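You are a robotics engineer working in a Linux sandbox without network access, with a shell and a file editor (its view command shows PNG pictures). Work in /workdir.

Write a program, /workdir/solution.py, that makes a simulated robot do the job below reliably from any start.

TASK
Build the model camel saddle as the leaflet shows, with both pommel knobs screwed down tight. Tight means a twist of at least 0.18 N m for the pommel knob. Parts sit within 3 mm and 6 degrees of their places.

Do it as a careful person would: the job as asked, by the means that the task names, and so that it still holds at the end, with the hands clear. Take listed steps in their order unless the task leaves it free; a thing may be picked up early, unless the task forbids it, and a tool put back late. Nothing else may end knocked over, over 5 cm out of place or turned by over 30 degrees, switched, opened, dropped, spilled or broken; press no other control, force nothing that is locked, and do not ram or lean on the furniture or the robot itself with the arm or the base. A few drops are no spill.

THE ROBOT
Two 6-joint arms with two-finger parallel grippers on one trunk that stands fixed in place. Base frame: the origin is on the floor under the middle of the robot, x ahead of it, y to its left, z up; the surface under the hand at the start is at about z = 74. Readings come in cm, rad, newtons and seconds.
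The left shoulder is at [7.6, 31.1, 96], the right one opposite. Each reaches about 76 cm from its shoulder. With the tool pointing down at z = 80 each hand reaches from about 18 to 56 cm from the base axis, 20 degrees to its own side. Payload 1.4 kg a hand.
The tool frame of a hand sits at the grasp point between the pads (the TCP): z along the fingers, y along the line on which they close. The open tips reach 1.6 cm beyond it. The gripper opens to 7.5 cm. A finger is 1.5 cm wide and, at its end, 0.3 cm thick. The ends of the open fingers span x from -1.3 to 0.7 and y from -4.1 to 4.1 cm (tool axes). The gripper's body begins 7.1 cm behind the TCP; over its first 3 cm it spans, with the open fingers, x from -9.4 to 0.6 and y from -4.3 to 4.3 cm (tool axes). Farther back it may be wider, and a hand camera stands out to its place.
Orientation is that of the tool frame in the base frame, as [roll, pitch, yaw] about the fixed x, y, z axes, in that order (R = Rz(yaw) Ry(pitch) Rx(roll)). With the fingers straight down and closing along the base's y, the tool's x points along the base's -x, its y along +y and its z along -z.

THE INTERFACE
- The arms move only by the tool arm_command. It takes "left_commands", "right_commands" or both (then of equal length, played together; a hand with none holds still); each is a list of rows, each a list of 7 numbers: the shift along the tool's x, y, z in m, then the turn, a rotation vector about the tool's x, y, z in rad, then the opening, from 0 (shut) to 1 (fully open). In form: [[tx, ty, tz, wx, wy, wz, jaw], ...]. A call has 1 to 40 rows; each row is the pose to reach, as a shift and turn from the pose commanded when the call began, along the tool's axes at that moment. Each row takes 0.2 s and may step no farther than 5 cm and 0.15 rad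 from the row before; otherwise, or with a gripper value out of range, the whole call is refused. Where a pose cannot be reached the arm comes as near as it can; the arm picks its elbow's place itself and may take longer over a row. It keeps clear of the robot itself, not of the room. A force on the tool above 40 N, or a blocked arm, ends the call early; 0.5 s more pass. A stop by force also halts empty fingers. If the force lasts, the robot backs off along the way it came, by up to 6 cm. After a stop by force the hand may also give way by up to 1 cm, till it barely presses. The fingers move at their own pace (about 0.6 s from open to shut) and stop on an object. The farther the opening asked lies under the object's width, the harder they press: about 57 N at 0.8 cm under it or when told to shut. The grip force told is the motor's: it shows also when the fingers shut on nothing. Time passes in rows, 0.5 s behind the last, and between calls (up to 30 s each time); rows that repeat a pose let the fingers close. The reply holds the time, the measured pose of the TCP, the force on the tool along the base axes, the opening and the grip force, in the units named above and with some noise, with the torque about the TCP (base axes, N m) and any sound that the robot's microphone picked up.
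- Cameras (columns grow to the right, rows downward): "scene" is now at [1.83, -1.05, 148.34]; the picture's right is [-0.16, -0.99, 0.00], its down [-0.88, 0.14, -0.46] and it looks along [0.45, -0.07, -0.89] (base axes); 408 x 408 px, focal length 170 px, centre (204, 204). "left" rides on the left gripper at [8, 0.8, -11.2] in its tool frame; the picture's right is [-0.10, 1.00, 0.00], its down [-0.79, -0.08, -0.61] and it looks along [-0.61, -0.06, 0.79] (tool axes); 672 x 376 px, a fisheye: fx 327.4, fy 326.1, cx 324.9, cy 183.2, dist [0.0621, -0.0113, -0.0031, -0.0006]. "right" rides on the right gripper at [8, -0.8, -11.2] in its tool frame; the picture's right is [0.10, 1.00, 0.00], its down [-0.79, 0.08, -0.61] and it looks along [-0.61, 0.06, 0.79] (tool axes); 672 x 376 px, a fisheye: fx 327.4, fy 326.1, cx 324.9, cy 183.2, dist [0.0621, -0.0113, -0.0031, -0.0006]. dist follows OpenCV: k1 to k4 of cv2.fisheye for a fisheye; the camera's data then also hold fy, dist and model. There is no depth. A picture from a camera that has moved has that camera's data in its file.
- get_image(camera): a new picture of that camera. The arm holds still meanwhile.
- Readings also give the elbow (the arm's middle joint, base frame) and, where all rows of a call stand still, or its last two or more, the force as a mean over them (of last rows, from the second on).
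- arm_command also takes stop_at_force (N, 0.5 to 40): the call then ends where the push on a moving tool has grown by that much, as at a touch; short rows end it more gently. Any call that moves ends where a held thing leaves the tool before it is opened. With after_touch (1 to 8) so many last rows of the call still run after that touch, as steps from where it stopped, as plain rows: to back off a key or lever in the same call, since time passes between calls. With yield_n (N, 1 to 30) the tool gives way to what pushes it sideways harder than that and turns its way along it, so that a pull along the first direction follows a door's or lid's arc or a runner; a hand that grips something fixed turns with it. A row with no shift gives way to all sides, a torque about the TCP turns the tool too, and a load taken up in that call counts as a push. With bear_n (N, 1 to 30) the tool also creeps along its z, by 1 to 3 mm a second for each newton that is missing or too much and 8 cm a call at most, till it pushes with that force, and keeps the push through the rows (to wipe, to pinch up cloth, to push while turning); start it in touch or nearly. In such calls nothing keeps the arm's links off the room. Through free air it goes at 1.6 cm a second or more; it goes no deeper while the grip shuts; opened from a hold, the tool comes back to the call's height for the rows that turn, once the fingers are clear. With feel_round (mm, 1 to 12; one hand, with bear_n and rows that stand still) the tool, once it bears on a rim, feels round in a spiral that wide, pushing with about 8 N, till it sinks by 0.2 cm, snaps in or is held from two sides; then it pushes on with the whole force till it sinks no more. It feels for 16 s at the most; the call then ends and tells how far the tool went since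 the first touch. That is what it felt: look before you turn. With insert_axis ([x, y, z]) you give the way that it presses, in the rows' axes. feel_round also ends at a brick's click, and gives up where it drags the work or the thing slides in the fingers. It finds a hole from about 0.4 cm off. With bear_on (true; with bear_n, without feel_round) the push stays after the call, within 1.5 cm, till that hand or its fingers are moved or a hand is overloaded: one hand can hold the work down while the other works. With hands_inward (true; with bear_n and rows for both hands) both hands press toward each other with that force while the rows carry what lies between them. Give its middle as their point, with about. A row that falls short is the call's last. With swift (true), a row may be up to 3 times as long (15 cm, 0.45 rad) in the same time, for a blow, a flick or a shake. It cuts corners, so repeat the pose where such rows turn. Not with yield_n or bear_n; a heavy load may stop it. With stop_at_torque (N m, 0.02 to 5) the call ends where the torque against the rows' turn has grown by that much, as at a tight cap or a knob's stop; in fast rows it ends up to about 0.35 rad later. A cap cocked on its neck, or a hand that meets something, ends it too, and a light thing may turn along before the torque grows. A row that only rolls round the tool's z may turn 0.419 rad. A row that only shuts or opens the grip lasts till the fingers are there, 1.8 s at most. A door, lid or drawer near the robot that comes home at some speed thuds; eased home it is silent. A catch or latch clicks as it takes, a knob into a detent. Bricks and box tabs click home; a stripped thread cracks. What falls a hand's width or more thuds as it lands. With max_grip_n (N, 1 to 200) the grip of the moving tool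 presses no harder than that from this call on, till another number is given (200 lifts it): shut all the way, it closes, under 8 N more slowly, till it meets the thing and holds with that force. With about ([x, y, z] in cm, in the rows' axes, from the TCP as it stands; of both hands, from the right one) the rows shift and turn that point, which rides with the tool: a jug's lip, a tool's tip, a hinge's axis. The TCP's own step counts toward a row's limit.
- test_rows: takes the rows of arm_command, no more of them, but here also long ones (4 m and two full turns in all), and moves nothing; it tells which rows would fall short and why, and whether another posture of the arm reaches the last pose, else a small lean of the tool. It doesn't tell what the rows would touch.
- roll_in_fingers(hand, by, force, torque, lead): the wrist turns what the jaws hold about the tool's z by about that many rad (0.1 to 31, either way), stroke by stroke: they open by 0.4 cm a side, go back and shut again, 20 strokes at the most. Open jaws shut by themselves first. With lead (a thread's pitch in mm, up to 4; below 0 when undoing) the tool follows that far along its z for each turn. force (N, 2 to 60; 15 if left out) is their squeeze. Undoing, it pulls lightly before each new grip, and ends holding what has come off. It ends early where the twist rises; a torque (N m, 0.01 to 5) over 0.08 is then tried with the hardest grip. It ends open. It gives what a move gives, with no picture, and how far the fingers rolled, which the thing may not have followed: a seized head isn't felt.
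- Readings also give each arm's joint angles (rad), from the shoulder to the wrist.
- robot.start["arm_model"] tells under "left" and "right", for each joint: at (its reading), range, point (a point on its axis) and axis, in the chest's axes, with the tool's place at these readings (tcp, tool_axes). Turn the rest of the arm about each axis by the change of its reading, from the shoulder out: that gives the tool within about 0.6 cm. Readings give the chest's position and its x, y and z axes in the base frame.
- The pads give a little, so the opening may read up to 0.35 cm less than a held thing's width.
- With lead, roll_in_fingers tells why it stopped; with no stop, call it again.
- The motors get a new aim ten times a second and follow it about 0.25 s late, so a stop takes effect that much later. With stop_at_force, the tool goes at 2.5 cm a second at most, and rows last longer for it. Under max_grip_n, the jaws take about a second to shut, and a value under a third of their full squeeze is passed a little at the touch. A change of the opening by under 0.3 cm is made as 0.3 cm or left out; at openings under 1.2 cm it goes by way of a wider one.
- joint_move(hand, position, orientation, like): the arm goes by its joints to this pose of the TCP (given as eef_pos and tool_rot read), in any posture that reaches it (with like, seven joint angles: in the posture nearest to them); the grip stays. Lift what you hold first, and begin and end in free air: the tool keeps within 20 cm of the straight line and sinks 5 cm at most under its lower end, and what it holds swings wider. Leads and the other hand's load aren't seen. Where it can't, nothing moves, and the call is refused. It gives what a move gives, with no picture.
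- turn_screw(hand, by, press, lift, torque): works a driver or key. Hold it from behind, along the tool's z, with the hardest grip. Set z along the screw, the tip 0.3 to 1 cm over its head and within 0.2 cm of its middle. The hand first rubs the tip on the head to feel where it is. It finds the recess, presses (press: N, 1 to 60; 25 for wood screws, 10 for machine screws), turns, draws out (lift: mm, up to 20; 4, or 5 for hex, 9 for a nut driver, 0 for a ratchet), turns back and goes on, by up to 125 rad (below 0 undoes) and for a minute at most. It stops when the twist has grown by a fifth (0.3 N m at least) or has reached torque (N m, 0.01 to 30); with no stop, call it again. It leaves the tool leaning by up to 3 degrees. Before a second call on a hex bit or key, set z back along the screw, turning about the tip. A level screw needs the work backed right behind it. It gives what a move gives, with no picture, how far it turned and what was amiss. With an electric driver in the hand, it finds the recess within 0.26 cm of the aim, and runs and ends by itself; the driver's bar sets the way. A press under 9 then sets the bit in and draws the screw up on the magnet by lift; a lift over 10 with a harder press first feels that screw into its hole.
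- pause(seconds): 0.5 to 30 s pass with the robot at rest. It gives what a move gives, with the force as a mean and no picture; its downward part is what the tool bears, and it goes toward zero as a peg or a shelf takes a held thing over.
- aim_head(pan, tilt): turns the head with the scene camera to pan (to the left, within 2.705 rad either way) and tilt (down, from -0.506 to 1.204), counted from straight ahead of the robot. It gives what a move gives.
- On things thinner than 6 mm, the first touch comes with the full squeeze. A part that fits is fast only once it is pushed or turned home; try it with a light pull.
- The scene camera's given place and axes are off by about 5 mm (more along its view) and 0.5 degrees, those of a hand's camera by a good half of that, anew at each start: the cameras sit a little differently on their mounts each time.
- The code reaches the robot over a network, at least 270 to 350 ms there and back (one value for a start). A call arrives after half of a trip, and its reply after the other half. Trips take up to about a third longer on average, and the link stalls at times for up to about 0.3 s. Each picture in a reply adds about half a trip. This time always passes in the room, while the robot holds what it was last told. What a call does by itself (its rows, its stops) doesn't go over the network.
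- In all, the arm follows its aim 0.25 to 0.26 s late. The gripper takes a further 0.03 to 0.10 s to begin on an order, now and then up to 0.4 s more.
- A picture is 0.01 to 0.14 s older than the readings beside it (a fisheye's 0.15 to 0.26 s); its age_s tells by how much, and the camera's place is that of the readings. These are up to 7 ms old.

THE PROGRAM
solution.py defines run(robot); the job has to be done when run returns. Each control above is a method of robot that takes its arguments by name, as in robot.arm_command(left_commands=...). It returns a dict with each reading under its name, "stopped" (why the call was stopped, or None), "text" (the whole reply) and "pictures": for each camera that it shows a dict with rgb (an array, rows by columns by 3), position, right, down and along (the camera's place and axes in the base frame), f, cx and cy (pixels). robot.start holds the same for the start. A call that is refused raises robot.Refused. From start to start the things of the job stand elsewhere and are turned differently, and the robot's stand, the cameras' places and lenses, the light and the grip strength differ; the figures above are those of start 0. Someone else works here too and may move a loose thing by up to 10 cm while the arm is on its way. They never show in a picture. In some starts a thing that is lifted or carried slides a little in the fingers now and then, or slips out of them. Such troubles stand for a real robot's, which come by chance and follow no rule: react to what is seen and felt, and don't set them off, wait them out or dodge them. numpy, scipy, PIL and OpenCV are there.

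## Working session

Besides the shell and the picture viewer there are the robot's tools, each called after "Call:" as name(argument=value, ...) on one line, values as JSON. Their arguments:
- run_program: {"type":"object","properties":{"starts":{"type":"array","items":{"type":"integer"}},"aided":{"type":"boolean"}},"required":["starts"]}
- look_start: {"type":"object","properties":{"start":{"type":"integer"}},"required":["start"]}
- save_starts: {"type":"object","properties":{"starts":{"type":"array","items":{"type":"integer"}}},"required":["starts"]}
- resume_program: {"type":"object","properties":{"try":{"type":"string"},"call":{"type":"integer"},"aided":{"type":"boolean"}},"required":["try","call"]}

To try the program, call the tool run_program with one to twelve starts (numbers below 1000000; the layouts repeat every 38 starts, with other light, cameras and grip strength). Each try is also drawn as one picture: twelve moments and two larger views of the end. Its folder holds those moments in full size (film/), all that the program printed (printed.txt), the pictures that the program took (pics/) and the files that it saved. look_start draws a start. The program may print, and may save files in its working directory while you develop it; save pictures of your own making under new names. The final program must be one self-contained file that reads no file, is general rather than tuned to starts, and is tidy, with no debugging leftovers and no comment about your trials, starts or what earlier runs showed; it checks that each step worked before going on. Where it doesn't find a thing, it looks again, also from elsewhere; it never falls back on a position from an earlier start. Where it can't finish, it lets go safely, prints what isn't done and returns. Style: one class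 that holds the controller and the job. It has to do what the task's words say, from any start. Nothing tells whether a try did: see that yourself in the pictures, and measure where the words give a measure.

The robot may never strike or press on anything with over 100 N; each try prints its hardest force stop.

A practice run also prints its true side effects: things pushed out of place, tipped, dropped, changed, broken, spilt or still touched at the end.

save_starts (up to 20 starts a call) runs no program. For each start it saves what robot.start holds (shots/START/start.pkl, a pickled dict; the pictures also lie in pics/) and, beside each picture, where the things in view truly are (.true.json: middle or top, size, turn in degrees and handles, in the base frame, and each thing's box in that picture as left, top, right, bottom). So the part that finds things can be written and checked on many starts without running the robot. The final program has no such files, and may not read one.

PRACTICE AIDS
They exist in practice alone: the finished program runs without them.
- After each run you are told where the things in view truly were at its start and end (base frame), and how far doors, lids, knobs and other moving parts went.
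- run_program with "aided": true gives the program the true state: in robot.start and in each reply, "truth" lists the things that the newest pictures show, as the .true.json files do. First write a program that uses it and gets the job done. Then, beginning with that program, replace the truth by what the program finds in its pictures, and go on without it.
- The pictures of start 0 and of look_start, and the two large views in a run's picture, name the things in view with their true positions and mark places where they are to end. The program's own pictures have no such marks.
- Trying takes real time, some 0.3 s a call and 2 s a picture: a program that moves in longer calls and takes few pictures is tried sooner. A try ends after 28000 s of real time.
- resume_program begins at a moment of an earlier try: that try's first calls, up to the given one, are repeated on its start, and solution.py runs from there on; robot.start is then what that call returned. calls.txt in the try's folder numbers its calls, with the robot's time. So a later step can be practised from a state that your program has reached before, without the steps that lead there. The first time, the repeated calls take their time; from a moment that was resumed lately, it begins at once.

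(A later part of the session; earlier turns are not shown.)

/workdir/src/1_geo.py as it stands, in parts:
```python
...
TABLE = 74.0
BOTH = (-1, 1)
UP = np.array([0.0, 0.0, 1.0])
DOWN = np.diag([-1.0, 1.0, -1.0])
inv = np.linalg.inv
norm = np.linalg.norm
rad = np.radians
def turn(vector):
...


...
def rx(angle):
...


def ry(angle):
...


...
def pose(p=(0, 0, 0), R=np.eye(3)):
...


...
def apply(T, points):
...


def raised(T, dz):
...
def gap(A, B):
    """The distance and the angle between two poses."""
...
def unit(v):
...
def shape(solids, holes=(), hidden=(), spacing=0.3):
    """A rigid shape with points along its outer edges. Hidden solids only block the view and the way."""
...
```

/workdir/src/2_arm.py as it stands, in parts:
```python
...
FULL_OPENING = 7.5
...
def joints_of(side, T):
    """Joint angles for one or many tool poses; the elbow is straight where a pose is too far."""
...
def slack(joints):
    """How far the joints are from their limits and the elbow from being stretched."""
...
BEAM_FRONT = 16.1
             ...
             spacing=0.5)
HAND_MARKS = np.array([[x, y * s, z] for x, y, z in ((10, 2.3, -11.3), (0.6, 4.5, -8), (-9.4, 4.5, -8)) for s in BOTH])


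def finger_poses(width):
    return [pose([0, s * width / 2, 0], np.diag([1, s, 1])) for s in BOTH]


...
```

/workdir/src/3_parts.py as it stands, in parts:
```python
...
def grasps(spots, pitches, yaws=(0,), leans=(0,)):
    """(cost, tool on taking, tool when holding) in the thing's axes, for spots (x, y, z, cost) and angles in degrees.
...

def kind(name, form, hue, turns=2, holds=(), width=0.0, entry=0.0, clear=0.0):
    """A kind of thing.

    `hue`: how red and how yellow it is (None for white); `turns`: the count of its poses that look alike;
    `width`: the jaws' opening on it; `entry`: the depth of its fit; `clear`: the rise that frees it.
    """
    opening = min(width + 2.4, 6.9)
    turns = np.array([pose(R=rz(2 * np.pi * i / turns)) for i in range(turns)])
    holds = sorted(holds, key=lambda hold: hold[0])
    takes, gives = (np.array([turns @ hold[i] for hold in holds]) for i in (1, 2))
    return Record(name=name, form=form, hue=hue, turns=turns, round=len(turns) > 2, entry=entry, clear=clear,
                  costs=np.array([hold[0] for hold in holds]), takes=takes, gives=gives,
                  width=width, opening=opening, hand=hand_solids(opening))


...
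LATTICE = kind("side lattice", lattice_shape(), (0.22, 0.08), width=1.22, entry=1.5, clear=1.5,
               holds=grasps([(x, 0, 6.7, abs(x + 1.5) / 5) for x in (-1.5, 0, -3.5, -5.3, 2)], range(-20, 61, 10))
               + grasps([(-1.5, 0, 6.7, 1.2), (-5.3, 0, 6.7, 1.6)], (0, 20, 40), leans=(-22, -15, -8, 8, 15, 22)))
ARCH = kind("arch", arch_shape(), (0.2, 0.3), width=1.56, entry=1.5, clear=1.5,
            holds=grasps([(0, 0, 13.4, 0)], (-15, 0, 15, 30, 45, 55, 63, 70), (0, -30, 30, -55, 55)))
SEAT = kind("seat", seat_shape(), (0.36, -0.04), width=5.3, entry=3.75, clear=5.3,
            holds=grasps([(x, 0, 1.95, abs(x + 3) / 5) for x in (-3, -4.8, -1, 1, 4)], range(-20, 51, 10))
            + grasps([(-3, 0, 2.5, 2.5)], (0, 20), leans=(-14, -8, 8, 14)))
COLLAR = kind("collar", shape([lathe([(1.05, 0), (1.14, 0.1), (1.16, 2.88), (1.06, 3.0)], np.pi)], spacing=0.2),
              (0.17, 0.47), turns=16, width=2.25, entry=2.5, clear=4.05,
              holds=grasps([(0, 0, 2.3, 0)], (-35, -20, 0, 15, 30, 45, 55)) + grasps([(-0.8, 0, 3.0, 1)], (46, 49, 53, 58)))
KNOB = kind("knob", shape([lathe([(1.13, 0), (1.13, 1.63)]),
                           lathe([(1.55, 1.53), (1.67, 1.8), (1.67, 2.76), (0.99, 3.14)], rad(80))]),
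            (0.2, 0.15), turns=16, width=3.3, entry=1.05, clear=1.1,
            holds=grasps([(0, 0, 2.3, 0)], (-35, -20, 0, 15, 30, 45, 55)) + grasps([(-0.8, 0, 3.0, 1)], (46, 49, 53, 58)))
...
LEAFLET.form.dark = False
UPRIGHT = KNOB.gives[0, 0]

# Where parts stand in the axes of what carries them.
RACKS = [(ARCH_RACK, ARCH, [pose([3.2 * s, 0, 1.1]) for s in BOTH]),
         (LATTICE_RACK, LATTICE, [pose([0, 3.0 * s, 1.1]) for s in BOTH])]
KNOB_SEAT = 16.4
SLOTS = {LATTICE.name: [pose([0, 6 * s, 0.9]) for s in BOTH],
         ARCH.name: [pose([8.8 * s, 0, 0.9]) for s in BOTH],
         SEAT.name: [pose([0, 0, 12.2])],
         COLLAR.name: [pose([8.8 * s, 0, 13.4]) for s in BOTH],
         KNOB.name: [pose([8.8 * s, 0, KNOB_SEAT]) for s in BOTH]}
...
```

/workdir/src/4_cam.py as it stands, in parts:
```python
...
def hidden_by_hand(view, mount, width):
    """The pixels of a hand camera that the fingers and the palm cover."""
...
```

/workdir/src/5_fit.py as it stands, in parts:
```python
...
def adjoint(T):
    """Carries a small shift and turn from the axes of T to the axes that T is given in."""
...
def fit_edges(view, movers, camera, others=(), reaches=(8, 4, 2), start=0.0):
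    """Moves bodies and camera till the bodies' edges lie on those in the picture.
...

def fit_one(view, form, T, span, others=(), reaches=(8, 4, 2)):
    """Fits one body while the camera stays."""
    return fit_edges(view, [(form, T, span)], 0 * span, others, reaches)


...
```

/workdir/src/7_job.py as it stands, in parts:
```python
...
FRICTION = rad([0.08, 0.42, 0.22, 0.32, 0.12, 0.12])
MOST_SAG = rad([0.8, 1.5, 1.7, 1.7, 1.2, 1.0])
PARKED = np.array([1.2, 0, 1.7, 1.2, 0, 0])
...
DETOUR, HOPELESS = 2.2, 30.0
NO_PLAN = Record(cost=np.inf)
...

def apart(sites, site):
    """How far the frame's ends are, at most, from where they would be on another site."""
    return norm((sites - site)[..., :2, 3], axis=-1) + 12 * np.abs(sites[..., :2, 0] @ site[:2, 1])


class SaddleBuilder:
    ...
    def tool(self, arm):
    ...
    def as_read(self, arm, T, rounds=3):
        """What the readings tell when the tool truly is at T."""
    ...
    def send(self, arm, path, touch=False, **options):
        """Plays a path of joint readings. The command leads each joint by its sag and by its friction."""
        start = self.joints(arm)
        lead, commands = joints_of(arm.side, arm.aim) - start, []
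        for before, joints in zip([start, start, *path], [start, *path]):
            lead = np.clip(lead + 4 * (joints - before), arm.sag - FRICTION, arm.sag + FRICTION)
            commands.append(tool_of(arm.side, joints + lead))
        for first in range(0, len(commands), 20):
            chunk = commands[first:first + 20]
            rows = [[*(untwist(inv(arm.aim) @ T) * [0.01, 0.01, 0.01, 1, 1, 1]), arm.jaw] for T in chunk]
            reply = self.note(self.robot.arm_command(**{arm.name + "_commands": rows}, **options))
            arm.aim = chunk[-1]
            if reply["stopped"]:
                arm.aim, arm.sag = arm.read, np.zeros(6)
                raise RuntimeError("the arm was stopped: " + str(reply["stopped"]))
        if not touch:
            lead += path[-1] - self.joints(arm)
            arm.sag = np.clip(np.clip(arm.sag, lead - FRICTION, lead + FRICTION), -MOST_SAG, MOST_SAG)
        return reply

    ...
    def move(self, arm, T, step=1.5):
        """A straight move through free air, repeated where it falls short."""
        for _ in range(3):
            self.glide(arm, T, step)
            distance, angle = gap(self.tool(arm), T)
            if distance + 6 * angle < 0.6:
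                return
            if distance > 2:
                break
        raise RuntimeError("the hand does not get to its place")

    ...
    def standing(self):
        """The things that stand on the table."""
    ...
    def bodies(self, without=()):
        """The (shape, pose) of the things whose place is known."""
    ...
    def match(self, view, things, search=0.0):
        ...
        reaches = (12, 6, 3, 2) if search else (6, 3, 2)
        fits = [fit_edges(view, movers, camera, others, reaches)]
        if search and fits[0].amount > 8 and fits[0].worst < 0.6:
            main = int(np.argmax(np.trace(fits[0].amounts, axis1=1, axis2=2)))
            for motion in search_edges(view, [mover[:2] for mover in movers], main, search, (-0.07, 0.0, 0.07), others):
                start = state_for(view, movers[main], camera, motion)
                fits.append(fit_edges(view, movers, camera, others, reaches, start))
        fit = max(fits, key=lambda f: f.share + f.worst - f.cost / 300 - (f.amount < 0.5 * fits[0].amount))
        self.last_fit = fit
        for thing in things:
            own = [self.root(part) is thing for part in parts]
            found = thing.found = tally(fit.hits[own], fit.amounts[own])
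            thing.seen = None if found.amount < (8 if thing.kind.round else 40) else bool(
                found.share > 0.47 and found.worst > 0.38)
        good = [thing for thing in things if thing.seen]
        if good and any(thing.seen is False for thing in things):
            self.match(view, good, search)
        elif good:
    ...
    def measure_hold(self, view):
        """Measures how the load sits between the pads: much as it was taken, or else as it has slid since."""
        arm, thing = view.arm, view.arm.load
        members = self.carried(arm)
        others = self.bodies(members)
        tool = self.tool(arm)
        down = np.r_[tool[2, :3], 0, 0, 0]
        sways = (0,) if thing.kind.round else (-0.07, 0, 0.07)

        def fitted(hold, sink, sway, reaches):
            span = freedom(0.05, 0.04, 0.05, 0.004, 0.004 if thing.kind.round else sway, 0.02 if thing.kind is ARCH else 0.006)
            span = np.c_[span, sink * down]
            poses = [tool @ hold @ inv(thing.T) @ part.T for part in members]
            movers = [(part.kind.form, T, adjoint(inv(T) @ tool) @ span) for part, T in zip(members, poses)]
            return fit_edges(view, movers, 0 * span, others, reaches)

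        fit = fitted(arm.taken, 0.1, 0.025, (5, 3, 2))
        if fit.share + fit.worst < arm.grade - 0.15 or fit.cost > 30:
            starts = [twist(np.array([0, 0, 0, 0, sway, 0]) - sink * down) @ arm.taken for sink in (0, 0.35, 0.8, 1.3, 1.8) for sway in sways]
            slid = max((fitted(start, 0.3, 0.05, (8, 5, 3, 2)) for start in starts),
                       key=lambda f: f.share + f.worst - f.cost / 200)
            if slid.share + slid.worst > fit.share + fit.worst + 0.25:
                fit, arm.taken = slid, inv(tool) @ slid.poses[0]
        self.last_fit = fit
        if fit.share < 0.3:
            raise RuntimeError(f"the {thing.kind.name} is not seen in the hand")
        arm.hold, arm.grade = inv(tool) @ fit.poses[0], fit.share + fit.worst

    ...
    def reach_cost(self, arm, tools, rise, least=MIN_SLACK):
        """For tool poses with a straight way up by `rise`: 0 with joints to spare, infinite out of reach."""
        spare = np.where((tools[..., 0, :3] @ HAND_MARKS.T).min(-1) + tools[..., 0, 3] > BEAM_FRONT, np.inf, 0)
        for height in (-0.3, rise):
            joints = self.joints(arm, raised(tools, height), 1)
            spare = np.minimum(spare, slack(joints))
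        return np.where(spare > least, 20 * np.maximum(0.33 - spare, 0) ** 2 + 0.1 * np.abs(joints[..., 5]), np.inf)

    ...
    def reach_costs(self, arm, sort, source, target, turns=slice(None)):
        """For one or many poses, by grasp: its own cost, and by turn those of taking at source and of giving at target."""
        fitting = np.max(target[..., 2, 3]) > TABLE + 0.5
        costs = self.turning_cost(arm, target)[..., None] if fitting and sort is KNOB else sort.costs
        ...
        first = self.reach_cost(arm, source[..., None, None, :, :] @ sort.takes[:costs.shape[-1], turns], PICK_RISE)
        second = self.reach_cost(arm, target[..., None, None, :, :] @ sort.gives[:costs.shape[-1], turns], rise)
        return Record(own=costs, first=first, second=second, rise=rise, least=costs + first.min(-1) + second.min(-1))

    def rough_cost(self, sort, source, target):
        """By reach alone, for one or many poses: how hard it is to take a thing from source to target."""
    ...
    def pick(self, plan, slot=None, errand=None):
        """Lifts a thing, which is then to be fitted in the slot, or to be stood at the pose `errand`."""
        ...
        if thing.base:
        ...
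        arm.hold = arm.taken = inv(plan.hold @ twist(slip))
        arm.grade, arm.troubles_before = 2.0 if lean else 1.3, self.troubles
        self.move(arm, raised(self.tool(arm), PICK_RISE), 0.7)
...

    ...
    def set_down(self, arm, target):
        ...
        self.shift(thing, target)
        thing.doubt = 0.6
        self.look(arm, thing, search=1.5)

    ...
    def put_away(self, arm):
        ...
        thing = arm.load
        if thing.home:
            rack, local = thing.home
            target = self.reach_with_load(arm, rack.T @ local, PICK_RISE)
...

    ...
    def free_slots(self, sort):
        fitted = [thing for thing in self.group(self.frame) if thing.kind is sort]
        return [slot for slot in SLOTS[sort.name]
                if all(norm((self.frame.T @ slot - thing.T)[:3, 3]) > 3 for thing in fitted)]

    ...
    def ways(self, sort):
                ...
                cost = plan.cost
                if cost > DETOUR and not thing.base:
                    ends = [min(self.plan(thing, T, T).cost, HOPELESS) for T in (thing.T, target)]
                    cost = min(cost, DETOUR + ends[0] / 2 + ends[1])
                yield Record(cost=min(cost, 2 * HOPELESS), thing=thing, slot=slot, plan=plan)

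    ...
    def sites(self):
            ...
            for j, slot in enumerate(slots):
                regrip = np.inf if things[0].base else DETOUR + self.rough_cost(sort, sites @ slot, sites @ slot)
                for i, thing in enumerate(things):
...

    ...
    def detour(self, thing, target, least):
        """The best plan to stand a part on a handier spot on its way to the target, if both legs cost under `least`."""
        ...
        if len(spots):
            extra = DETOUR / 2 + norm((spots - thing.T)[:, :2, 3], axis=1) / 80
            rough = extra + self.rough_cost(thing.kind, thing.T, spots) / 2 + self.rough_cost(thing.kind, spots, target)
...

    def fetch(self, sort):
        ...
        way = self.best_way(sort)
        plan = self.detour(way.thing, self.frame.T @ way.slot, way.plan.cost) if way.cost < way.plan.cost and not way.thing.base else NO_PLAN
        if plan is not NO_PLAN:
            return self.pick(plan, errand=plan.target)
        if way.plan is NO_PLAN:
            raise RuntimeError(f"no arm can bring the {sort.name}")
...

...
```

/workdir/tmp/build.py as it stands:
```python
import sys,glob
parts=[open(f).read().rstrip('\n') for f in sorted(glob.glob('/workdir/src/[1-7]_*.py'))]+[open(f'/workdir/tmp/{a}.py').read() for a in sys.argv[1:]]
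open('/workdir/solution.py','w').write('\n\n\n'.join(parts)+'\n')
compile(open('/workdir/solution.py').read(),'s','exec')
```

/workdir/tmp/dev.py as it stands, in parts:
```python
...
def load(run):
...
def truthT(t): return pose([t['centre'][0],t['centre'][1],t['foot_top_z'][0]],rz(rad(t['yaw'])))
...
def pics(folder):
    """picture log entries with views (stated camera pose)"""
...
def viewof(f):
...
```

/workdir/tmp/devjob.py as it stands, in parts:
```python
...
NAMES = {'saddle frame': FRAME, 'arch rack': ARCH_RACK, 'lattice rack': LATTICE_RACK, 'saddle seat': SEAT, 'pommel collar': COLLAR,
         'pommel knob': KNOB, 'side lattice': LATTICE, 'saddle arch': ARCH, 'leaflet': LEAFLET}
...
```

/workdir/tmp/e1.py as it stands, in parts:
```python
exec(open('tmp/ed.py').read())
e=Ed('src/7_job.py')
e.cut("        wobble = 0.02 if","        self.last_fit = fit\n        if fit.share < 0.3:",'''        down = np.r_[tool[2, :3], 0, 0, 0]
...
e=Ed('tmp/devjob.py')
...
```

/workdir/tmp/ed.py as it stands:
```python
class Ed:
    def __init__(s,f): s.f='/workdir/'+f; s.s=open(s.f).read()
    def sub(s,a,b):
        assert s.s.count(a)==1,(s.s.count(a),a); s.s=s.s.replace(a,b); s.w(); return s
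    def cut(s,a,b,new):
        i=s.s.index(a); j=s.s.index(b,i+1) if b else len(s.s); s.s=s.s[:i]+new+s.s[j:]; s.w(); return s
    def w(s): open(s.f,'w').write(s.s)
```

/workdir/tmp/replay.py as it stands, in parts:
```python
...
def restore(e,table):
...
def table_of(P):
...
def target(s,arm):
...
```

View /workdir/pics/a2.png

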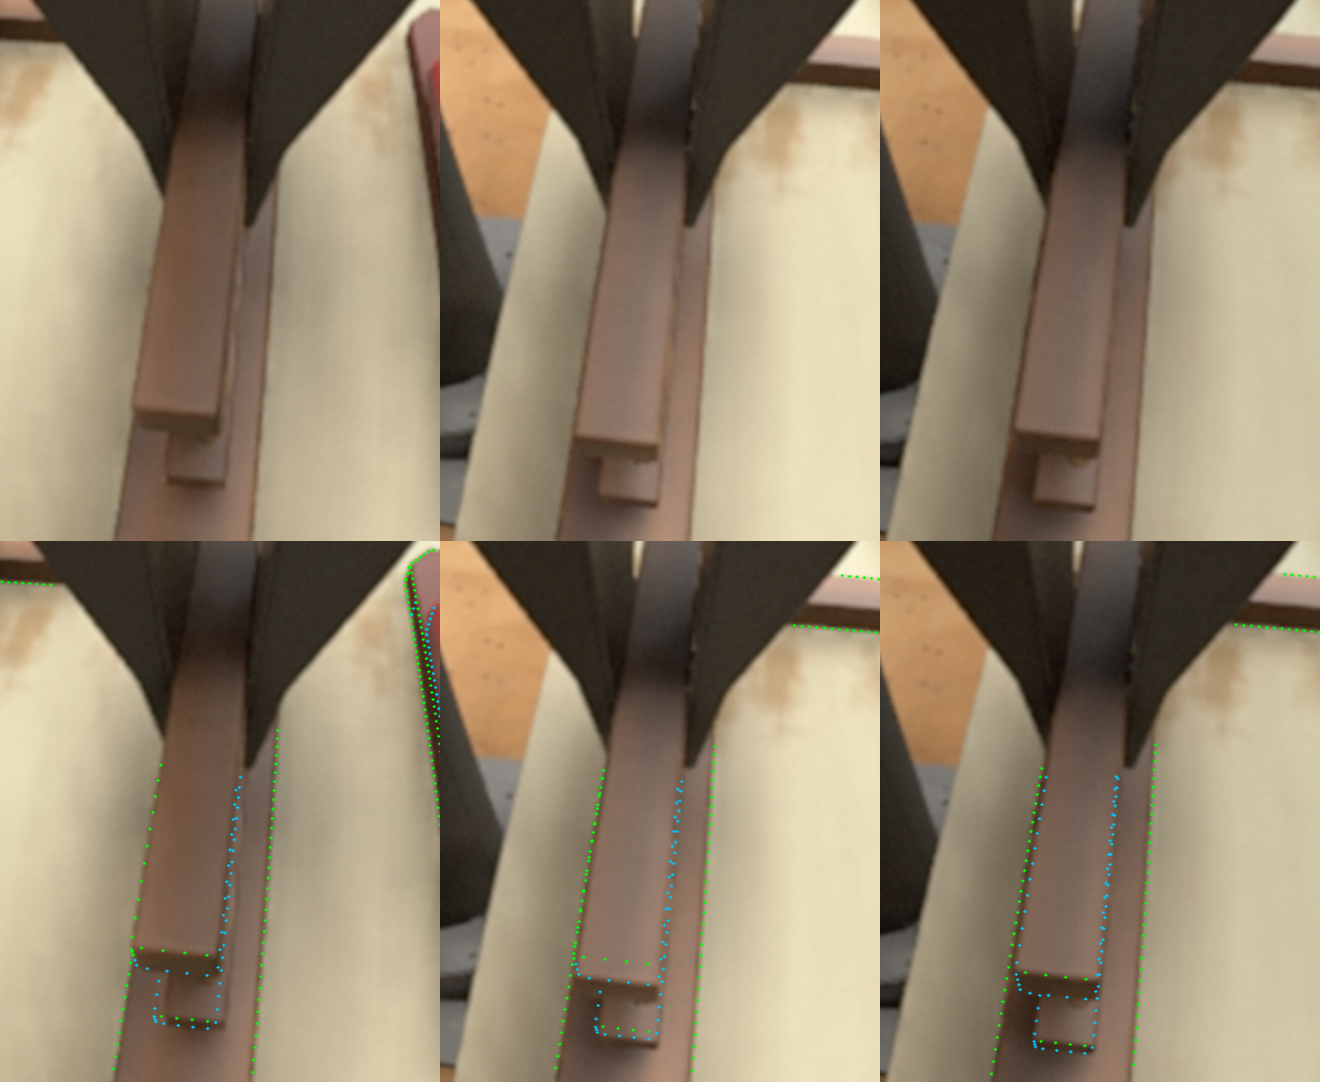

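```bash
cd /workdir && cat tmp/hold2.py | head -40; python3 - <<'E'
exec(open('tmp/ed.py').read())
a=Ed('src/2_arm.py')
a.cut("HAND_MARKS =","\n\ndef finger_poses",'''HAND_MARKS = np.array([[x, y * s, z] for s in BOTH for x, y, z in
                       ((10.4, 2.3, -11.5), (0.9, 5.95, -5), (0.9, 5.95, -7.1), (-9.4, 5.95, -6), (0.65, 4, 1.5))])
''')
p=Ed('src/3_parts.py')
p.sub('''def kind(name,''','''def slanted_grasp(x, lean):
    """A grasp across the seat's diagonal, for a seat close to the robot; the fingers draw it out as they shut."""
    hold = pose([x, 0, 1.3], rx(rad(lean))) @ pose(1.25 * UP, DOWN)
    return 3 + abs(x + 1) / 5, pose([0, -0.6 * np.sign(lean), 0]) @ hold, hold


def kind(name,''')
p.sub("min(width + 2.4, 6.9)","min(width + 2.4, FULL_OPENING)")
p.sub("""            + grasps([(-3, 0, 2.5, 2.5)], (0, 20), leans=(-14, -8, 8, 14)))""","""            + [slanted_grasp(x, 14 * s) for x in (-4.5, -1, 3) for s in BOTH])""")
p.sub("takes=takes, gives=gives,","takes=takes, gives=gives,\n                  awkward=np.zeros(gives.shape[:2]),")
p.sub("""UPRIGHT = KNOB.gives[0, 0]
""","""UPRIGHT = KNOB.gives[0, 0]

# Costs of fitting, by grasp and turn. A slanted seat is not held exactly enough, and from an arch's post
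# a hand that is pitched far or faces outward looks over the frame.
SEAT.awkward[np.abs(SEAT.gives[..., 2, 1]) > 0.1] = np.inf
ARCH.awkward += 6 * np.maximum(ARCH.gives[..., 0, 2] / ARCH.gives[..., 2, 2] - 0.3, 0)
ARCH.awkward[(ARCH.awkward > 1.3) | (ARCH.gives[..., 2, 2] > -0.5)] = np.inf
""")
p.sub("ARCH.name: [pose([8.8 * s, 0, 0.9]) for s in BOTH],","ARCH.name: [half_turn @ pose([-8.8, 0, 0.9]) for half_turn in ARCH.turns],")
j=Ed('src/7_job.py')
j.cut("""        spare = np.where((tools[..., 0, :3] @ HAND_MARKS.T)""","""        return np.where(spare > least""","""        low, high = (self.as_read(arm, raised(tools, height), 1) for height in (-0.3, rise))
        joints = joints_of(arm.side, high)
        spare = np.minimum(slack(joints), slack(joints_of(arm.side, low)))
        spare *= (low[..., 0, :3] @ HAND_MARKS.T).min(-1) + low[..., 0, 3] > BEAM_FRONT + 0.85
""")
j.sub("""[:costs.shape[-1], turns], rise)
""","""[:costs.shape[-1], turns], rise)
        if fitting:
            second += sort.awkward[:costs.shape[-1], turns]
""")
j.sub("""                if cost > DETOUR and not thing.base:
                    ends = [min(self.plan(thing, T, T).cost, HOPELESS) for T in (thing.T, target)]
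                    cost = min(cost, DETOUR + ends[0] / 2 + ends[1])
""","""                if cost > regrip_cost(sort):
                    ends = [self.plan(thing, thing.T, None).cost / 2, self.plan(thing, None, target).cost]
                    cost = min(cost, regrip_cost(sort) + np.minimum(ends, HOPELESS).sum())
""")
j.sub("""regrip = np.inf if things[0].base else DETOUR + self.rough_cost(sort, sites @ slot, sites @ slot)""","""regrip = regrip_cost(sort) + self.rough_cost(sort, sites @ slot, sites @ slot)""")
j.sub("""def apart(sites, site):""",'''def regrip_cost(sort):
    """Lattices and arches stand on the table only on their narrow tenons."""
    return DETOUR * (3 if sort in (LATTICE, ARCH) else 1)


def apart(sites, site):''')
j.sub("extra = DETOUR / 2 + norm(","extra = regrip_cost(thing.kind) - DETOUR / 2 + norm(")
j.sub("""        plan = self.detour(way.thing, self.frame.T @ way.slot, way.plan.cost) if way.cost < way.plan.cost and not way.thing.base else NO_PLAN
        if plan is not NO_PLAN:
            return self.pick(plan, errand=plan.target)
""","""        if way.cost < way.plan.cost:
            plan = self.detour(way.thing, self.frame.T @ way.slot, way.plan.cost)
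            if plan is not NO_PLAN:
                return self.pick(plan, errand=plan.target)
""")
j.sub("""            if reply["stopped"]:
                arm.aim, arm.sag = arm.read, np.zeros(6)
                raise RuntimeError("the arm was stopped: " + str(reply["stopped"]))
""","""            if reply["stopped"] or "out of reach" in reply["text"]:
                arm.aim, arm.sag = arm.read, np.zeros(6)
                raise RuntimeError(f"the arm was stopped: {reply['stopped'] or 'a pose is out of reach'}")
""")
j.sub("            if distance > 2:\n","            if distance > 3:\n").sub("rad([0.8, 1.5, 1.7, 1.7, 1.2, 1.0])","rad([0.8, 2.0, 1.7, 1.7, 1.2, 1.0])")
E
grep -n "def reach_costs" -A48 src/7_job.py
```

```text
import sys;A_=sys.argv;__name__='x';exec(open('/workdir/tmp/slide.py').read())
def run(S,tight,sinks,sway0,margin):
    out=[];prev=None
    for r in S:
        e,A,k=r.e,r.A,r.kind
        if prev is None or prev.A['load']!=A['load'] or r.n-prev.n>16:
            taken=r.p['arms'][r.p['cam']=='right']['taken'];grade=1.3;out.append([])
        prev=r
        if not hasattr(r,'v'):
            r.v=viewof(r.p['file']);r.v.T=e['cam'];r.v.blind=hidden_by_hand(r.v,A['mount'],A['width']);del r.v.rgb
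        v,tool=r.v,r.tool;others=[(KIND[t['kind']].form,t['T']) for i,t in enumerate(e['things']) if i!=A['load']]
        sinking=np.r_[tool[2,:3],0,0,0]
        def fitted(hold,sink,sway,reaches):
            span=np.c_[freedom(tight,0.04,tight,0.004,sway,0.02 if k is ARCH else .006),sink*sinking];T=tool@hold
            return fit_edges(v,[(k.form,T,adjoint(inv(T)@tool)@span)],0*span,others,reaches)
        sw=.004 if k.round else sway0
        fit=fitted(taken,sinks,sw,(5,3,2));tag=''
        if fit.share+fit.worst<grade-.15 or fit.cost>30:
            st=[twist(np.array([0,0,0,0,s,0])-d*sinking)@taken for d in (0,.3,.7) for s in ((0,) if k.round else (-.07,0,.07))]
            sl=max((fitted(s,.3,sw if k.round else .05,(8,5,3,2)) for s in st),key=lambda f:f.share+f.worst-f.cost/200)
            if sl.share+sl.worst>fit.share+fit.worst+margin: fit=sl;taken=inv(tool)@sl.poses[0];tag='*'
        grade=fit.share+fit.worst;B=fit.poses[0]
        err=tool[:3,:3]@(apply(inv(tool)@B,k.form.hull.middle)-r.true);ax=unit(tool[:3,0]*[1,1,0])
        out[-1].append((r,err@ax,err[2],np.degrees(np.arccos(min(B[2,2],1)))-r.tilt,tag,grade))
    return out
S=series('runs/022_start0')+series('runs/022_start1')
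S=[r for r in S if not(r.n>464 and r.kind is KNOB)]
for cfg in eval(A_[1]):
    print(cfg)
    for q in run(S,*cfg):
        a=np.array([x[1:4] for x in q if x[0].z<20]);print(f"  {q[0][0].n} {q[0][0].kind.name[:6]:6} x {a[:,0].mean():5.2f}±{a[:,0].std():.2f} z {a[:,1].mean():5.2f}±{a[:,1].std():.2f} tilt {np.abs(a[:,2]).mean():.1f} g {min(x[5] for x in q):.2f}",[x[0].n for x in q if x[4]] or '')
449:    def reach_costs(self, arm, sort, source, target, turns=slice(None)):
450-        """For one or many poses, by grasp: its own cost, and by turn those of taking at source and of giving at target."""
451-        fitting = np.max(target[..., 2, 3]) > TABLE + 0.5
452-        costs = self.turning_cost(arm, target)[..., None] if fitting and sort is KNOB else sort.costs
453-        rise = sort.clear + 1 if fitting else 2.5
454-        first = self.reach_cost(arm, source[..., None, None, :, :] @ sort.takes[:costs.shape[-1], turns], PICK_RISE)
455-        second = self.reach_cost(arm, target[..., None, None, :, :] @ sort.gives[:costs.shape[-1], turns], rise)
456-        if fitting:
457-            second += sort.awkward[:costs.shape[-1], turns]
458-        return Record(own=costs, first=first, second=second, rise=rise, least=costs + first.min(-1) + second.min(-1))
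459-
460-    def rough_cost(self, sort, source, target):
461-        """By reach alone, for one or many poses: how hard it is to take a thing from source to target."""
462-        turns = slice(None, None, 2 if sort.round else 1)
463-        return np.min([self.reach_costs(arm, sort, source, target, turns).least.min(-1) for arm in self.arms], 0)
464-
465-    def plan(self, thing, source, target):
466-        """The best arm and grasp to take a thing from source to target; NO_PLAN if there is none."""
467-        sort, cloud = thing.kind, self.cloud(self.group(thing))
468-        here, there = (cloud[norm(cloud[:, :2] - T[:2, 3], axis=1) < 38] for T in (source, target))
469-        best = NO_PLAN
470-        for arm in self.arms:
471-            reach = self.reach_costs(arm, sort, source, target)
472-            chance = self.random.random(len(reach.own)) * max(self.troubles - 1, 0)
473-            for i in () if arm.load else np.argsort(reach.least + chance):
474-                takes, gives, cost = sort.takes[i], sort.gives[i], reach.own[i] + chance[i]
475-                if reach.least[i] + chance[i] >= best.cost:
476-                    break
477-                first, j = self.best_turn(arm, sort.hand, source @ takes, reach.first[i], PICK_RISE, here, best.cost - cost)
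478-                if j is not None:
479-                    cost += first
480-                    second, k = self.best_turn(arm, sort.hand, target @ gives, reach.second[i], reach.rise, there, best.cost - cost)
481-                    if k is not None:
482-                        best = Record(cost=cost + second, arm=arm, thing=thing, take=takes[j], hold=gives[j],
483-                                      target=target @ gives[k] @ inv(gives[j]))
484-        return best
485-
486-    def routes(self, start, goal):
487-        """Corner lists from start to goal: the straight way, then ever longer detours, mostly upward."""
488-        routes = []
489-        for size in np.linspace(0.1, 1, 120):
490-            corners = [end + size * (self.random.normal(0, 0.22, 6) + [0, -0.6 * self.random.random(), 0, 0, 0, 0])
491-                       for end in (start, goal)]
492-            if self.random.random() < 0.4:
493-                corners = [np.mean(corners, 0)]
494-            if slack(np.array(corners)).min() > 0.1:
495-                routes.append([start, *corners, goal])
496-        return [[start, goal]] + sorted(routes, key=lambda r: norm(np.diff(r, axis=0) * [2, 2, 2, 1, 1, 0.5], axis=1).sum())
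497-
```

```bash
cd /workdir && for d in runs/02[0-3]_start*; do echo $d $(tail -1 $d/calls.txt | cut -d' ' -f1) $(grep -h "PICK\|TROUBLE\|moved [0-9]\.\|moved 1[0-9]" $d/notes.txt | cut -c1-48 | awk '{ if ($2=="PICK") printf "%s%s ",$1,substr($4,1,4); else printf "{%s} ",$0}' | cut -c1-700); done
```

```text
runs/020_start0 664
runs/021_start0 182
runs/021_start1 47
runs/022_start0 490
runs/022_start1 710
runs/023_start0 881 [34]fram [62]side [106]side [143]arch [192]arch [228]seat [270]coll [309]coll [348]knob [602]knob [631]knob
runs/023_start2 699 [50]side [94]side [149]arch [189]arch [228]seat {[238] TROUBLE look:1046 < come_down:1333 < come_} {[244] found seat [29.6 -7. ] left moved 0.1 err } [244]seat {[253] TROUBLE look:1046 < come_down:1333 < come_} {[259] found seat [29.5 -7. ] left moved 0.1 err } [259]seat {[268] TROUBLE look:1046 < come_down:1333 < come_} {[274] found seat [29.5 -7.1] left moved 0.1 err } [274]seat [352]coll [388]coll [435]knob [464]knob [489]knob {[502] TROUBLE look:1046 < come_down:1333 < come_} {[517] found knob [36. -3.9] left moved 0.1 err } [517]knob {[528] TROUBLE look:1046 < come_down:1333 < come_} {[539] found knob [36.1 -3.8] right moved 0.1 err} [539]knob {[551] TROUBLE look:1046 < come_down:1333
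runs/023_start3 252 [51]fram [80]side [124]side [163]arch [201]arch {[239] TROUBLE fetch:1634} {[242] TROUBLE fetch:1634} {[243] TROUBLE fetch:1634} {[244] TROUBLE fetch:1634} {[245] TROUBLE fetch:1634} {[246] TROUBLE fetch:1634} {[247] TROUBLE fetch:1634} {[248] TROUBLE fetch:1634} {[249] TROUBLE fetch:1634}
runs/023_start4 319 [68]fram [94]fram [117]side [163]side {[172] TROUBLE look:1046 < approach:1321 < grip:1} {[181] found lattice rack [ 49.6 -18.6] None move} [181]side {[189] TROUBLE look:1046 < come_down:1333 < come_} {[199] found lattice rack [ 49.5 -18.6] None move} [199]side {[208] TROUBLE look:1046 < come_down:1333 < come_} {[217] found lattice rack [ 49.5 -18.6] None move} [217]side {[223] TROUBLE look:1046 < approach:1321 < grip:1} {[232] found lattice rack [ 49.5 -18.6] None move} [232]side {[241] TROUBLE look:1046 < come_down:1333 < come_} {[251] found lattice rack [ 49.5 -18.6] None move} [251]side {[258] TROUBLE look:1046 < approach:1321 < grip:1} {[266] found lattice rack [ 49.5 -18.5] None move}
runs/023_start5 190 [32]side [85]side {[177] TROUBLE fetch:1634} {[180] TROUBLE fetch:1634} {[181] TROUBLE fetch:1634} {[182] TROUBLE fetch:1634} {[183] TROUBLE fetch:1634} {[184] TROUBLE fetch:1634} {[185] TROUBLE fetch:1634} {[186] TROUBLE fetch:1634} {[187] TROUBLE fetch:1634}
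runs/023_start6 351 [31]fram [60]side [102]side [141]arch [192]arch [230]seat [258]seat [300]coll {[338] TROUBLE fetch:1634} {[341] TROUBLE fetch:1634} {[342] TROUBLE fetch:1634} {[343] TROUBLE fetch:1634} {[344] TROUBLE fetch:1634} {[345] TROUBLE fetch:1634} {[346] TROUBLE fetch:1634} {[347] TROUBLE fetch:1634} {[348] TROUBLE fetch:1634}grep: runs/020_start0/notes.txt: No such file or directory
grep: runs/021_start0/notes.txt: No such file or directory
grep: runs/021_start1/notes.txt: No such file or directory
grep: runs/022_start0/notes.txt: No such file or directory
grep: runs/022_start1/notes.txt: No such file or directory
```

```bash
cd /workdir && python3 - <<'E'
exec(open('tmp/ed.py').read())
p=Ed('src/3_parts.py')
p.cut("SLOTS = {","STEPS =","""LATTICE.slots = [pose([0, 6 * s, 0.9]) for s in BOTH]
ARCH.slots = [half_turn @ pose([-8.8, 0, 0.9]) for half_turn in ARCH.turns]
SEAT.slots = [pose([0, 0, 12.2])]
COLLAR.slots = [pose([8.8 * s, 0, 13.4]) for s in BOTH]
KNOB.slots = [pose([8.8 * s, 0, KNOB_SEAT]) for s in BOTH]
""")
p.sub("awkward=np.zeros(gives.shape[:2]),","awkward=np.zeros(gives.shape[:2]), slots=[],")
j=Ed('src/7_job.py')
j.sub("fitting = np.max(target[..., 2, 3]) > TABLE + 0.5","fitting = any(np.allclose(target[..., 2, 3] - TABLE, slot[2, 3], atol=0.1) for slot in sort.slots)")
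j.sub("""        return [slot for slot in SLOTS[sort.name]
                if all(""","""        return [slot for slot in sort.slots if all(""")
j.sub("        if thing.home:\n            rack, local","        if thing.home and arm.errand is None:\n            rack, local")
j.sub("        thing.doubt = 0.6\n","        thing.doubt, thing.home = 0.6, None\n")
j.cut("""        down = np.r_[tool[2, :3], 0, 0, 0]""","""        self.last_fit = fit
        if fit.share < 0.3""","""        axes = adjoint(pose(R=ry(np.arctan2(tool[2, 0], tool[2, 2]))))
        sways = not thing.kind.round

        def fitted(slide, sink, sway, start=0.0):
            span = axes * [slide, 0.04, -sink, 0.004 + arm.lean / 30, sway * sways, 0.02 if thing.kind is ARCH else 0.006]
            poses = [tool @ arm.taken @ inv(thing.T) @ part.T for part in members]
            movers = [(part.kind.form, T, adjoint(inv(T) @ tool) @ span) for part, T in zip(members, poses)]
            return fit_edges(view, movers, 0 * span, others, (5, 3, 2), start)

        fit = fitted(0.05, 0.11, 0.025)
        if grade_of(fit) < arm.grade - 0.15:
            starts = product((0, -1.3, 1.3), [0], (0, 0.8, 1.7, 2.7), [0], (0, -1.3, 1.3)[:1 + 2 * sways], [0])
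            slid = max((fitted(0.25, 0.6, 0.055, start) for start in starts), key=grade_of)
            if grade_of(slid) > grade_of(fit) + 0.15:
                fit, arm.taken = slid, inv(tool) @ slid.poses[0]
""")
j.sub("inv(tool) @ fit.poses[0], fit.share + fit.worst","inv(tool) @ fit.poses[0], grade_of(fit)")
j.sub("arm.grade, arm.troubles_before = 2.0 if lean else 1.3, self.troubles","arm.grade, arm.lean, arm.troubles_before = 1.6, lean, self.troubles")
f=Ed('src/5_fit.py')
f.sub("""def fit_one(""","""def grade_of(fit):
    return fit.share + fit.worst - fit.cost / 120


def fit_one(""")
E
cat > tmp/hold3.py <<'E'
import sys;A_=sys.argv;__name__='x';exec(open('/workdir/tmp/replay.py').read())
def true_error(s,a,tr):
    s.bodies();L=a.load;c=[t for t in tr or [] if NAMES.get(t['name']) is L.kind]
    ref=[(norm((o.T-L.T)[:2,3]),o.T@inv(min(truthT(t)@o.kind.turns,key=lambda A:gap(A,o.T)[1]))) for o in s.standing() if not o.kind.round for t in tr or [] if NAMES.get(t['name']) is o.kind and norm((truthT(t)-o.T)[:3,3])<2]
    if not c or not ref or min(r[0] for r in ref)>14: return None
    G=min(ref,key=lambda r:r[0])[1];t=min(c,key=lambda t:norm((truthT(t)-L.T)[:3,3]))
    d=apply(G,t['centre'])-apply(L.T,L.kind.form.hull.middle);T=s.tool(a);x=unit(np.cross(T[:3,1],UP))
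    return [d@x,d@T[:3,1],d[2],t['tilt']-np.degrees(np.arccos(min(L.T[2,2],1)))]
ALL=[]
for d in sorted(glob.glob('runs/'+A_[1])):
    L,P=pics(d);tab=table_of(P);PN={p['n']:p for p in P};prev=None;out=[]
    for h in [e for e in L if e['what']=='hold']:
        p=PN[max(n for n in PN if n<=h['n'])];s,a=restore(dict(h,file=p['file'],cam=p['cam']),tab);B=p['arms'][p['cam']=='right']
        if a.load is None: continue
        if prev is None or prev[0]!=B['load'] or not any(np.allclose(B['taken'],k) for k in prev[3]):
            a.taken,a.grade=B['taken'],1.6;out.append([]);lean=B.get('lean',.3 if d.endswith('027_start32') and a.load.kind is LATTICE else 0)
        else: a.taken,a.grade=prev[1:3]
        a.lean=lean;v=viewof(p['file']);v.T=h['cam'];v.arm=a;v.table=tab;v.blind=hidden_by_hand(v,a.mount,a.width);K=a.taken
        try: s.measure_hold(v)
        except RuntimeError: a.grade=0
        out[-1].append((h['n'],a.load.kind.name,true_error(s,a,p['truth']),K is not a.taken,a.grade))
        prev=(B['load'],a.taken,a.grade,[h['arms'][p['cam']=='right']['taken']])
    for q in out:
        E=np.array([x[2] for x in q[1:] if x[2]] or [[np.nan]*4]);ALL.append((q[0][1],np.abs(E).mean(0)))
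        if len(A_)>2 or any(x[3] for x in q) or (np.abs(E).mean(0)>[.13,.13,.25,1.5]).any() or min(x[4] for x in q)<.8:
            print(d[5:].replace('_start','/'),q[0][0],q[0][1],'mean',E.mean(0),'sd',E.std(0),'g %.2f %.2f'%(min(x[4] for x in q),np.median([x[4] for x in q])),[x[0] for x in q if x[3]] or '')
for k in sorted({a[0] for a in ALL}): print(k,sum(a[0]==k for a in ALL),np.nanmean([a[1] for a in ALL if a[0]==k],0))
E
python3 tmp/build.py devjob v2; time python3 tmp/hold3.py 027_start32 1; (bash tmp/simall.sh "range(38)" 1 > tmp/simall.out 2>&1 &) ; cat tmp/simall.sh
```

```text
027/32 50 knob mean [nan nan nan nan] sd [nan nan nan nan] g 1.38 1.46 
027/32 91 frame mean [nan nan nan nan] sd [nan nan nan nan] g 1.21 1.21 
027/32 115 side lattice mean [-0.1  -0.15  0.23  1.38] sd [0.03 0.06 0.04 0.58] g 1.08 1.25 
027/32 169 side lattice mean [ 0.02  0.02 -0.02 -0.17] sd [0.04 0.03 0.02 0.49] g 1.24 1.35 [172]
027/32 209 arch mean [ 0.15  0.04 -0.12  0.05] sd [0.04 0.03 0.04 0.41] g 1.19 1.25 
027/32 253 arch mean [ 0.11 -0.   -0.17  1.35] sd [0.13 0.07 0.11 0.6 ] g 1.18 1.29 [266]
arch 2 [0.14 0.05 0.14 0.86]
frame 1 [nan nan nan nan]
knob 1 [nan nan nan nan]
side lattice 2 [0.07 0.09 0.13 0.91]
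export OMP_NUM_THREADS=1 OPENBLAS_NUM_THREADS=1
python3 tmp/${3:-sim}.py "list($1)[::2]" $2 > tmp/o1.txt 2>&1 &
python3 tmp/${3:-sim}.py "list($1)[1::2]" $2 > tmp/o2.txt 2>&1; wait; sort -n tmp/o1.txt tmp/o2.txt/workdir/tmp/hold3.py:27: RuntimeWarning: Mean of empty slice
  for k in sorted({a[0] for a in ALL}): print(k,sum(a[0]==k for a in ALL),np.nanmean([a[1] for a in ALL if a[0]==k],0))

real	0m4.809s
user	0m4.961s
sys	0m0.104s
```

```bash
cd /workdir && sleep 420; cat tmp/simall.out; sort -n tmp/o1.txt tmp/o2.txt | wc -l
```

```text
                                                    ~~~~~~~^^
                                                    ~~~~~~~^^
                                             ~^^^^^^^
                                             ~^^^^^^^
                                ~~~~~^^^^^^^^^^^^^^^^^^^^^^^^^^^^^^^^^^^^^^^^^^^^^^
                                ~~~~~^^^^^^^^^^^^^^^^^^^^^^^^^^^^^^^^^^^^^^^^^^^^^^
                                ~~~~~~~~~~~~~^^^^^^^^^^^^^^^^^^^^^^
                                ~~~~~~~~~~~~~^^^^^^^^^^^^^^^^^^^^^^
               ~~~~~~^^^^^^^^^^^^^^^^^^^^^^^^^^^^^^
               ~~~~~~^^^^^^^^^^^^^^^^^^^^^^^^^^^^^^
             ~~~~~~~~~~~~~^^^^^^
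             ~~~~~~~~~~~~~^^^^^^
            ~~~~~~~~~^^^^^^^^^^^^^^^^^^^^^^
            ~~~~~~~~~^^^^^^^^^^^^^^^^^^^^^^
           ~~~~~~~~~~~~~~~^^^^^^
           ~~~~~~~~~~~~~~~^^^^^^
         ~~~~~~^^^^
         ~~~~~~^^^^
    ^^^^^^^^^^^
    ^^^^^^^^^^^
    action(*arguments)
    action(*arguments)
    best, least = self.frame.T, self.rehearse(self.frame.T, np.inf)
    best, least = self.frame.T, self.rehearse(self.frame.T, np.inf)
    ends = [self.plan(thing, thing.T, None).cost / 2, self.plan(thing, None, target).cost]
    ends = [self.plan(thing, thing.T, None).cost / 2, self.plan(thing, None, target).cost]
    for n in eval(sys.argv[1]): trial(n,int(sys.argv[2]) if len(sys.argv)>2 else 0)
    for n in eval(sys.argv[1]): trial(n,int(sys.argv[2]) if len(sys.argv)>2 else 0)
    for way in sorted(self.ways(sort), key=cost_of):
    for way in sorted(self.ways(sort), key=cost_of):
    here, there = (cloud[norm(cloud[:, :2] - T[:2, 3], axis=1) < 38] for T in (source, target))
    here, there = (cloud[norm(cloud[:, :2] - T[:2, 3], axis=1) < 38] for T in (source, target))
    here, there = (cloud[norm(cloud[:, :2] - T[:2, 3], axis=1) < 38] for T in (source, target))
    here, there = (cloud[norm(cloud[:, :2] - T[:2, 3], axis=1) < 38] for T in (source, target))
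    return super().attempt(g,*a)
    return super().attempt(g,*a)
    self.attempt(self.work)
    self.attempt(self.work)
    self.choose_site()
    self.choose_site()
    total += self.best_way(sort).total
    total += self.best_way(sort).total
    try: action(*a)
    try: action(*a)
    with contextlib.redirect_stdout(io.StringIO()): s.build()
    with contextlib.redirect_stdout(io.StringIO()): s.build()
    ~~~~~~^^^^^^^^^^^^
    ~~~~~~^^^^^^^^^^^^
    ~~~~~~~~~~~~^^^^^^^^^^^
    ~~~~~~~~~~~~^^^^^^^^^^^
    ~~~~~~~~~~~~~~~~^^
    ~~~~~~~~~~~~~~~~^^
  File "/workdir/src/7_job.py", line 1007, in attempt
  File "/workdir/src/7_job.py", line 1007, in attempt
  File "/workdir/src/7_job.py", line 1023, in build
  File "/workdir/src/7_job.py", line 1023, in build
  File "/workdir/src/7_job.py", line 466, in <genexpr>
  File "/workdir/src/7_job.py", line 466, in <genexpr>
  File "/workdir/src/7_job.py", line 466, in plan
  File "/workdir/src/7_job.py", line 466, in plan
  File "/workdir/src/7_job.py", line 847, in ways
  File "/workdir/src/7_job.py", line 847, in ways
  File "/workdir/src/7_job.py", line 854, in best_way
  File "/workdir/src/7_job.py", line 854, in best_way
  File "/workdir/src/7_job.py", line 889, in rehearse
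  File "/workdir/src/7_job.py", line 889, in rehearse
  File "/workdir/src/7_job.py", line 922, in choose_site
  File "/workdir/src/7_job.py", line 922, in choose_site
  File "/workdir/src/7_job.py", line 976, in work
  File "/workdir/src/7_job.py", line 976, in work
  File "/workdir/tmp/sim.py", line 60, in g
  File "/workdir/tmp/sim.py", line 60, in g
  File "/workdir/tmp/sim.py", line 65, in attempt
  File "/workdir/tmp/sim.py", line 65, in attempt
  File "/workdir/tmp/sim.py", line 68, in trial
  File "/workdir/tmp/sim.py", line 68, in trial
  File "/workdir/tmp/sim.py", line 72, in <module>
  File "/workdir/tmp/sim.py", line 72, in <module>
Traceback (most recent call last):
Traceback (most recent call last):
TypeError: 'NoneType' object is not subscriptable
TypeError: 'NoneType' object is not subscriptable
82
```

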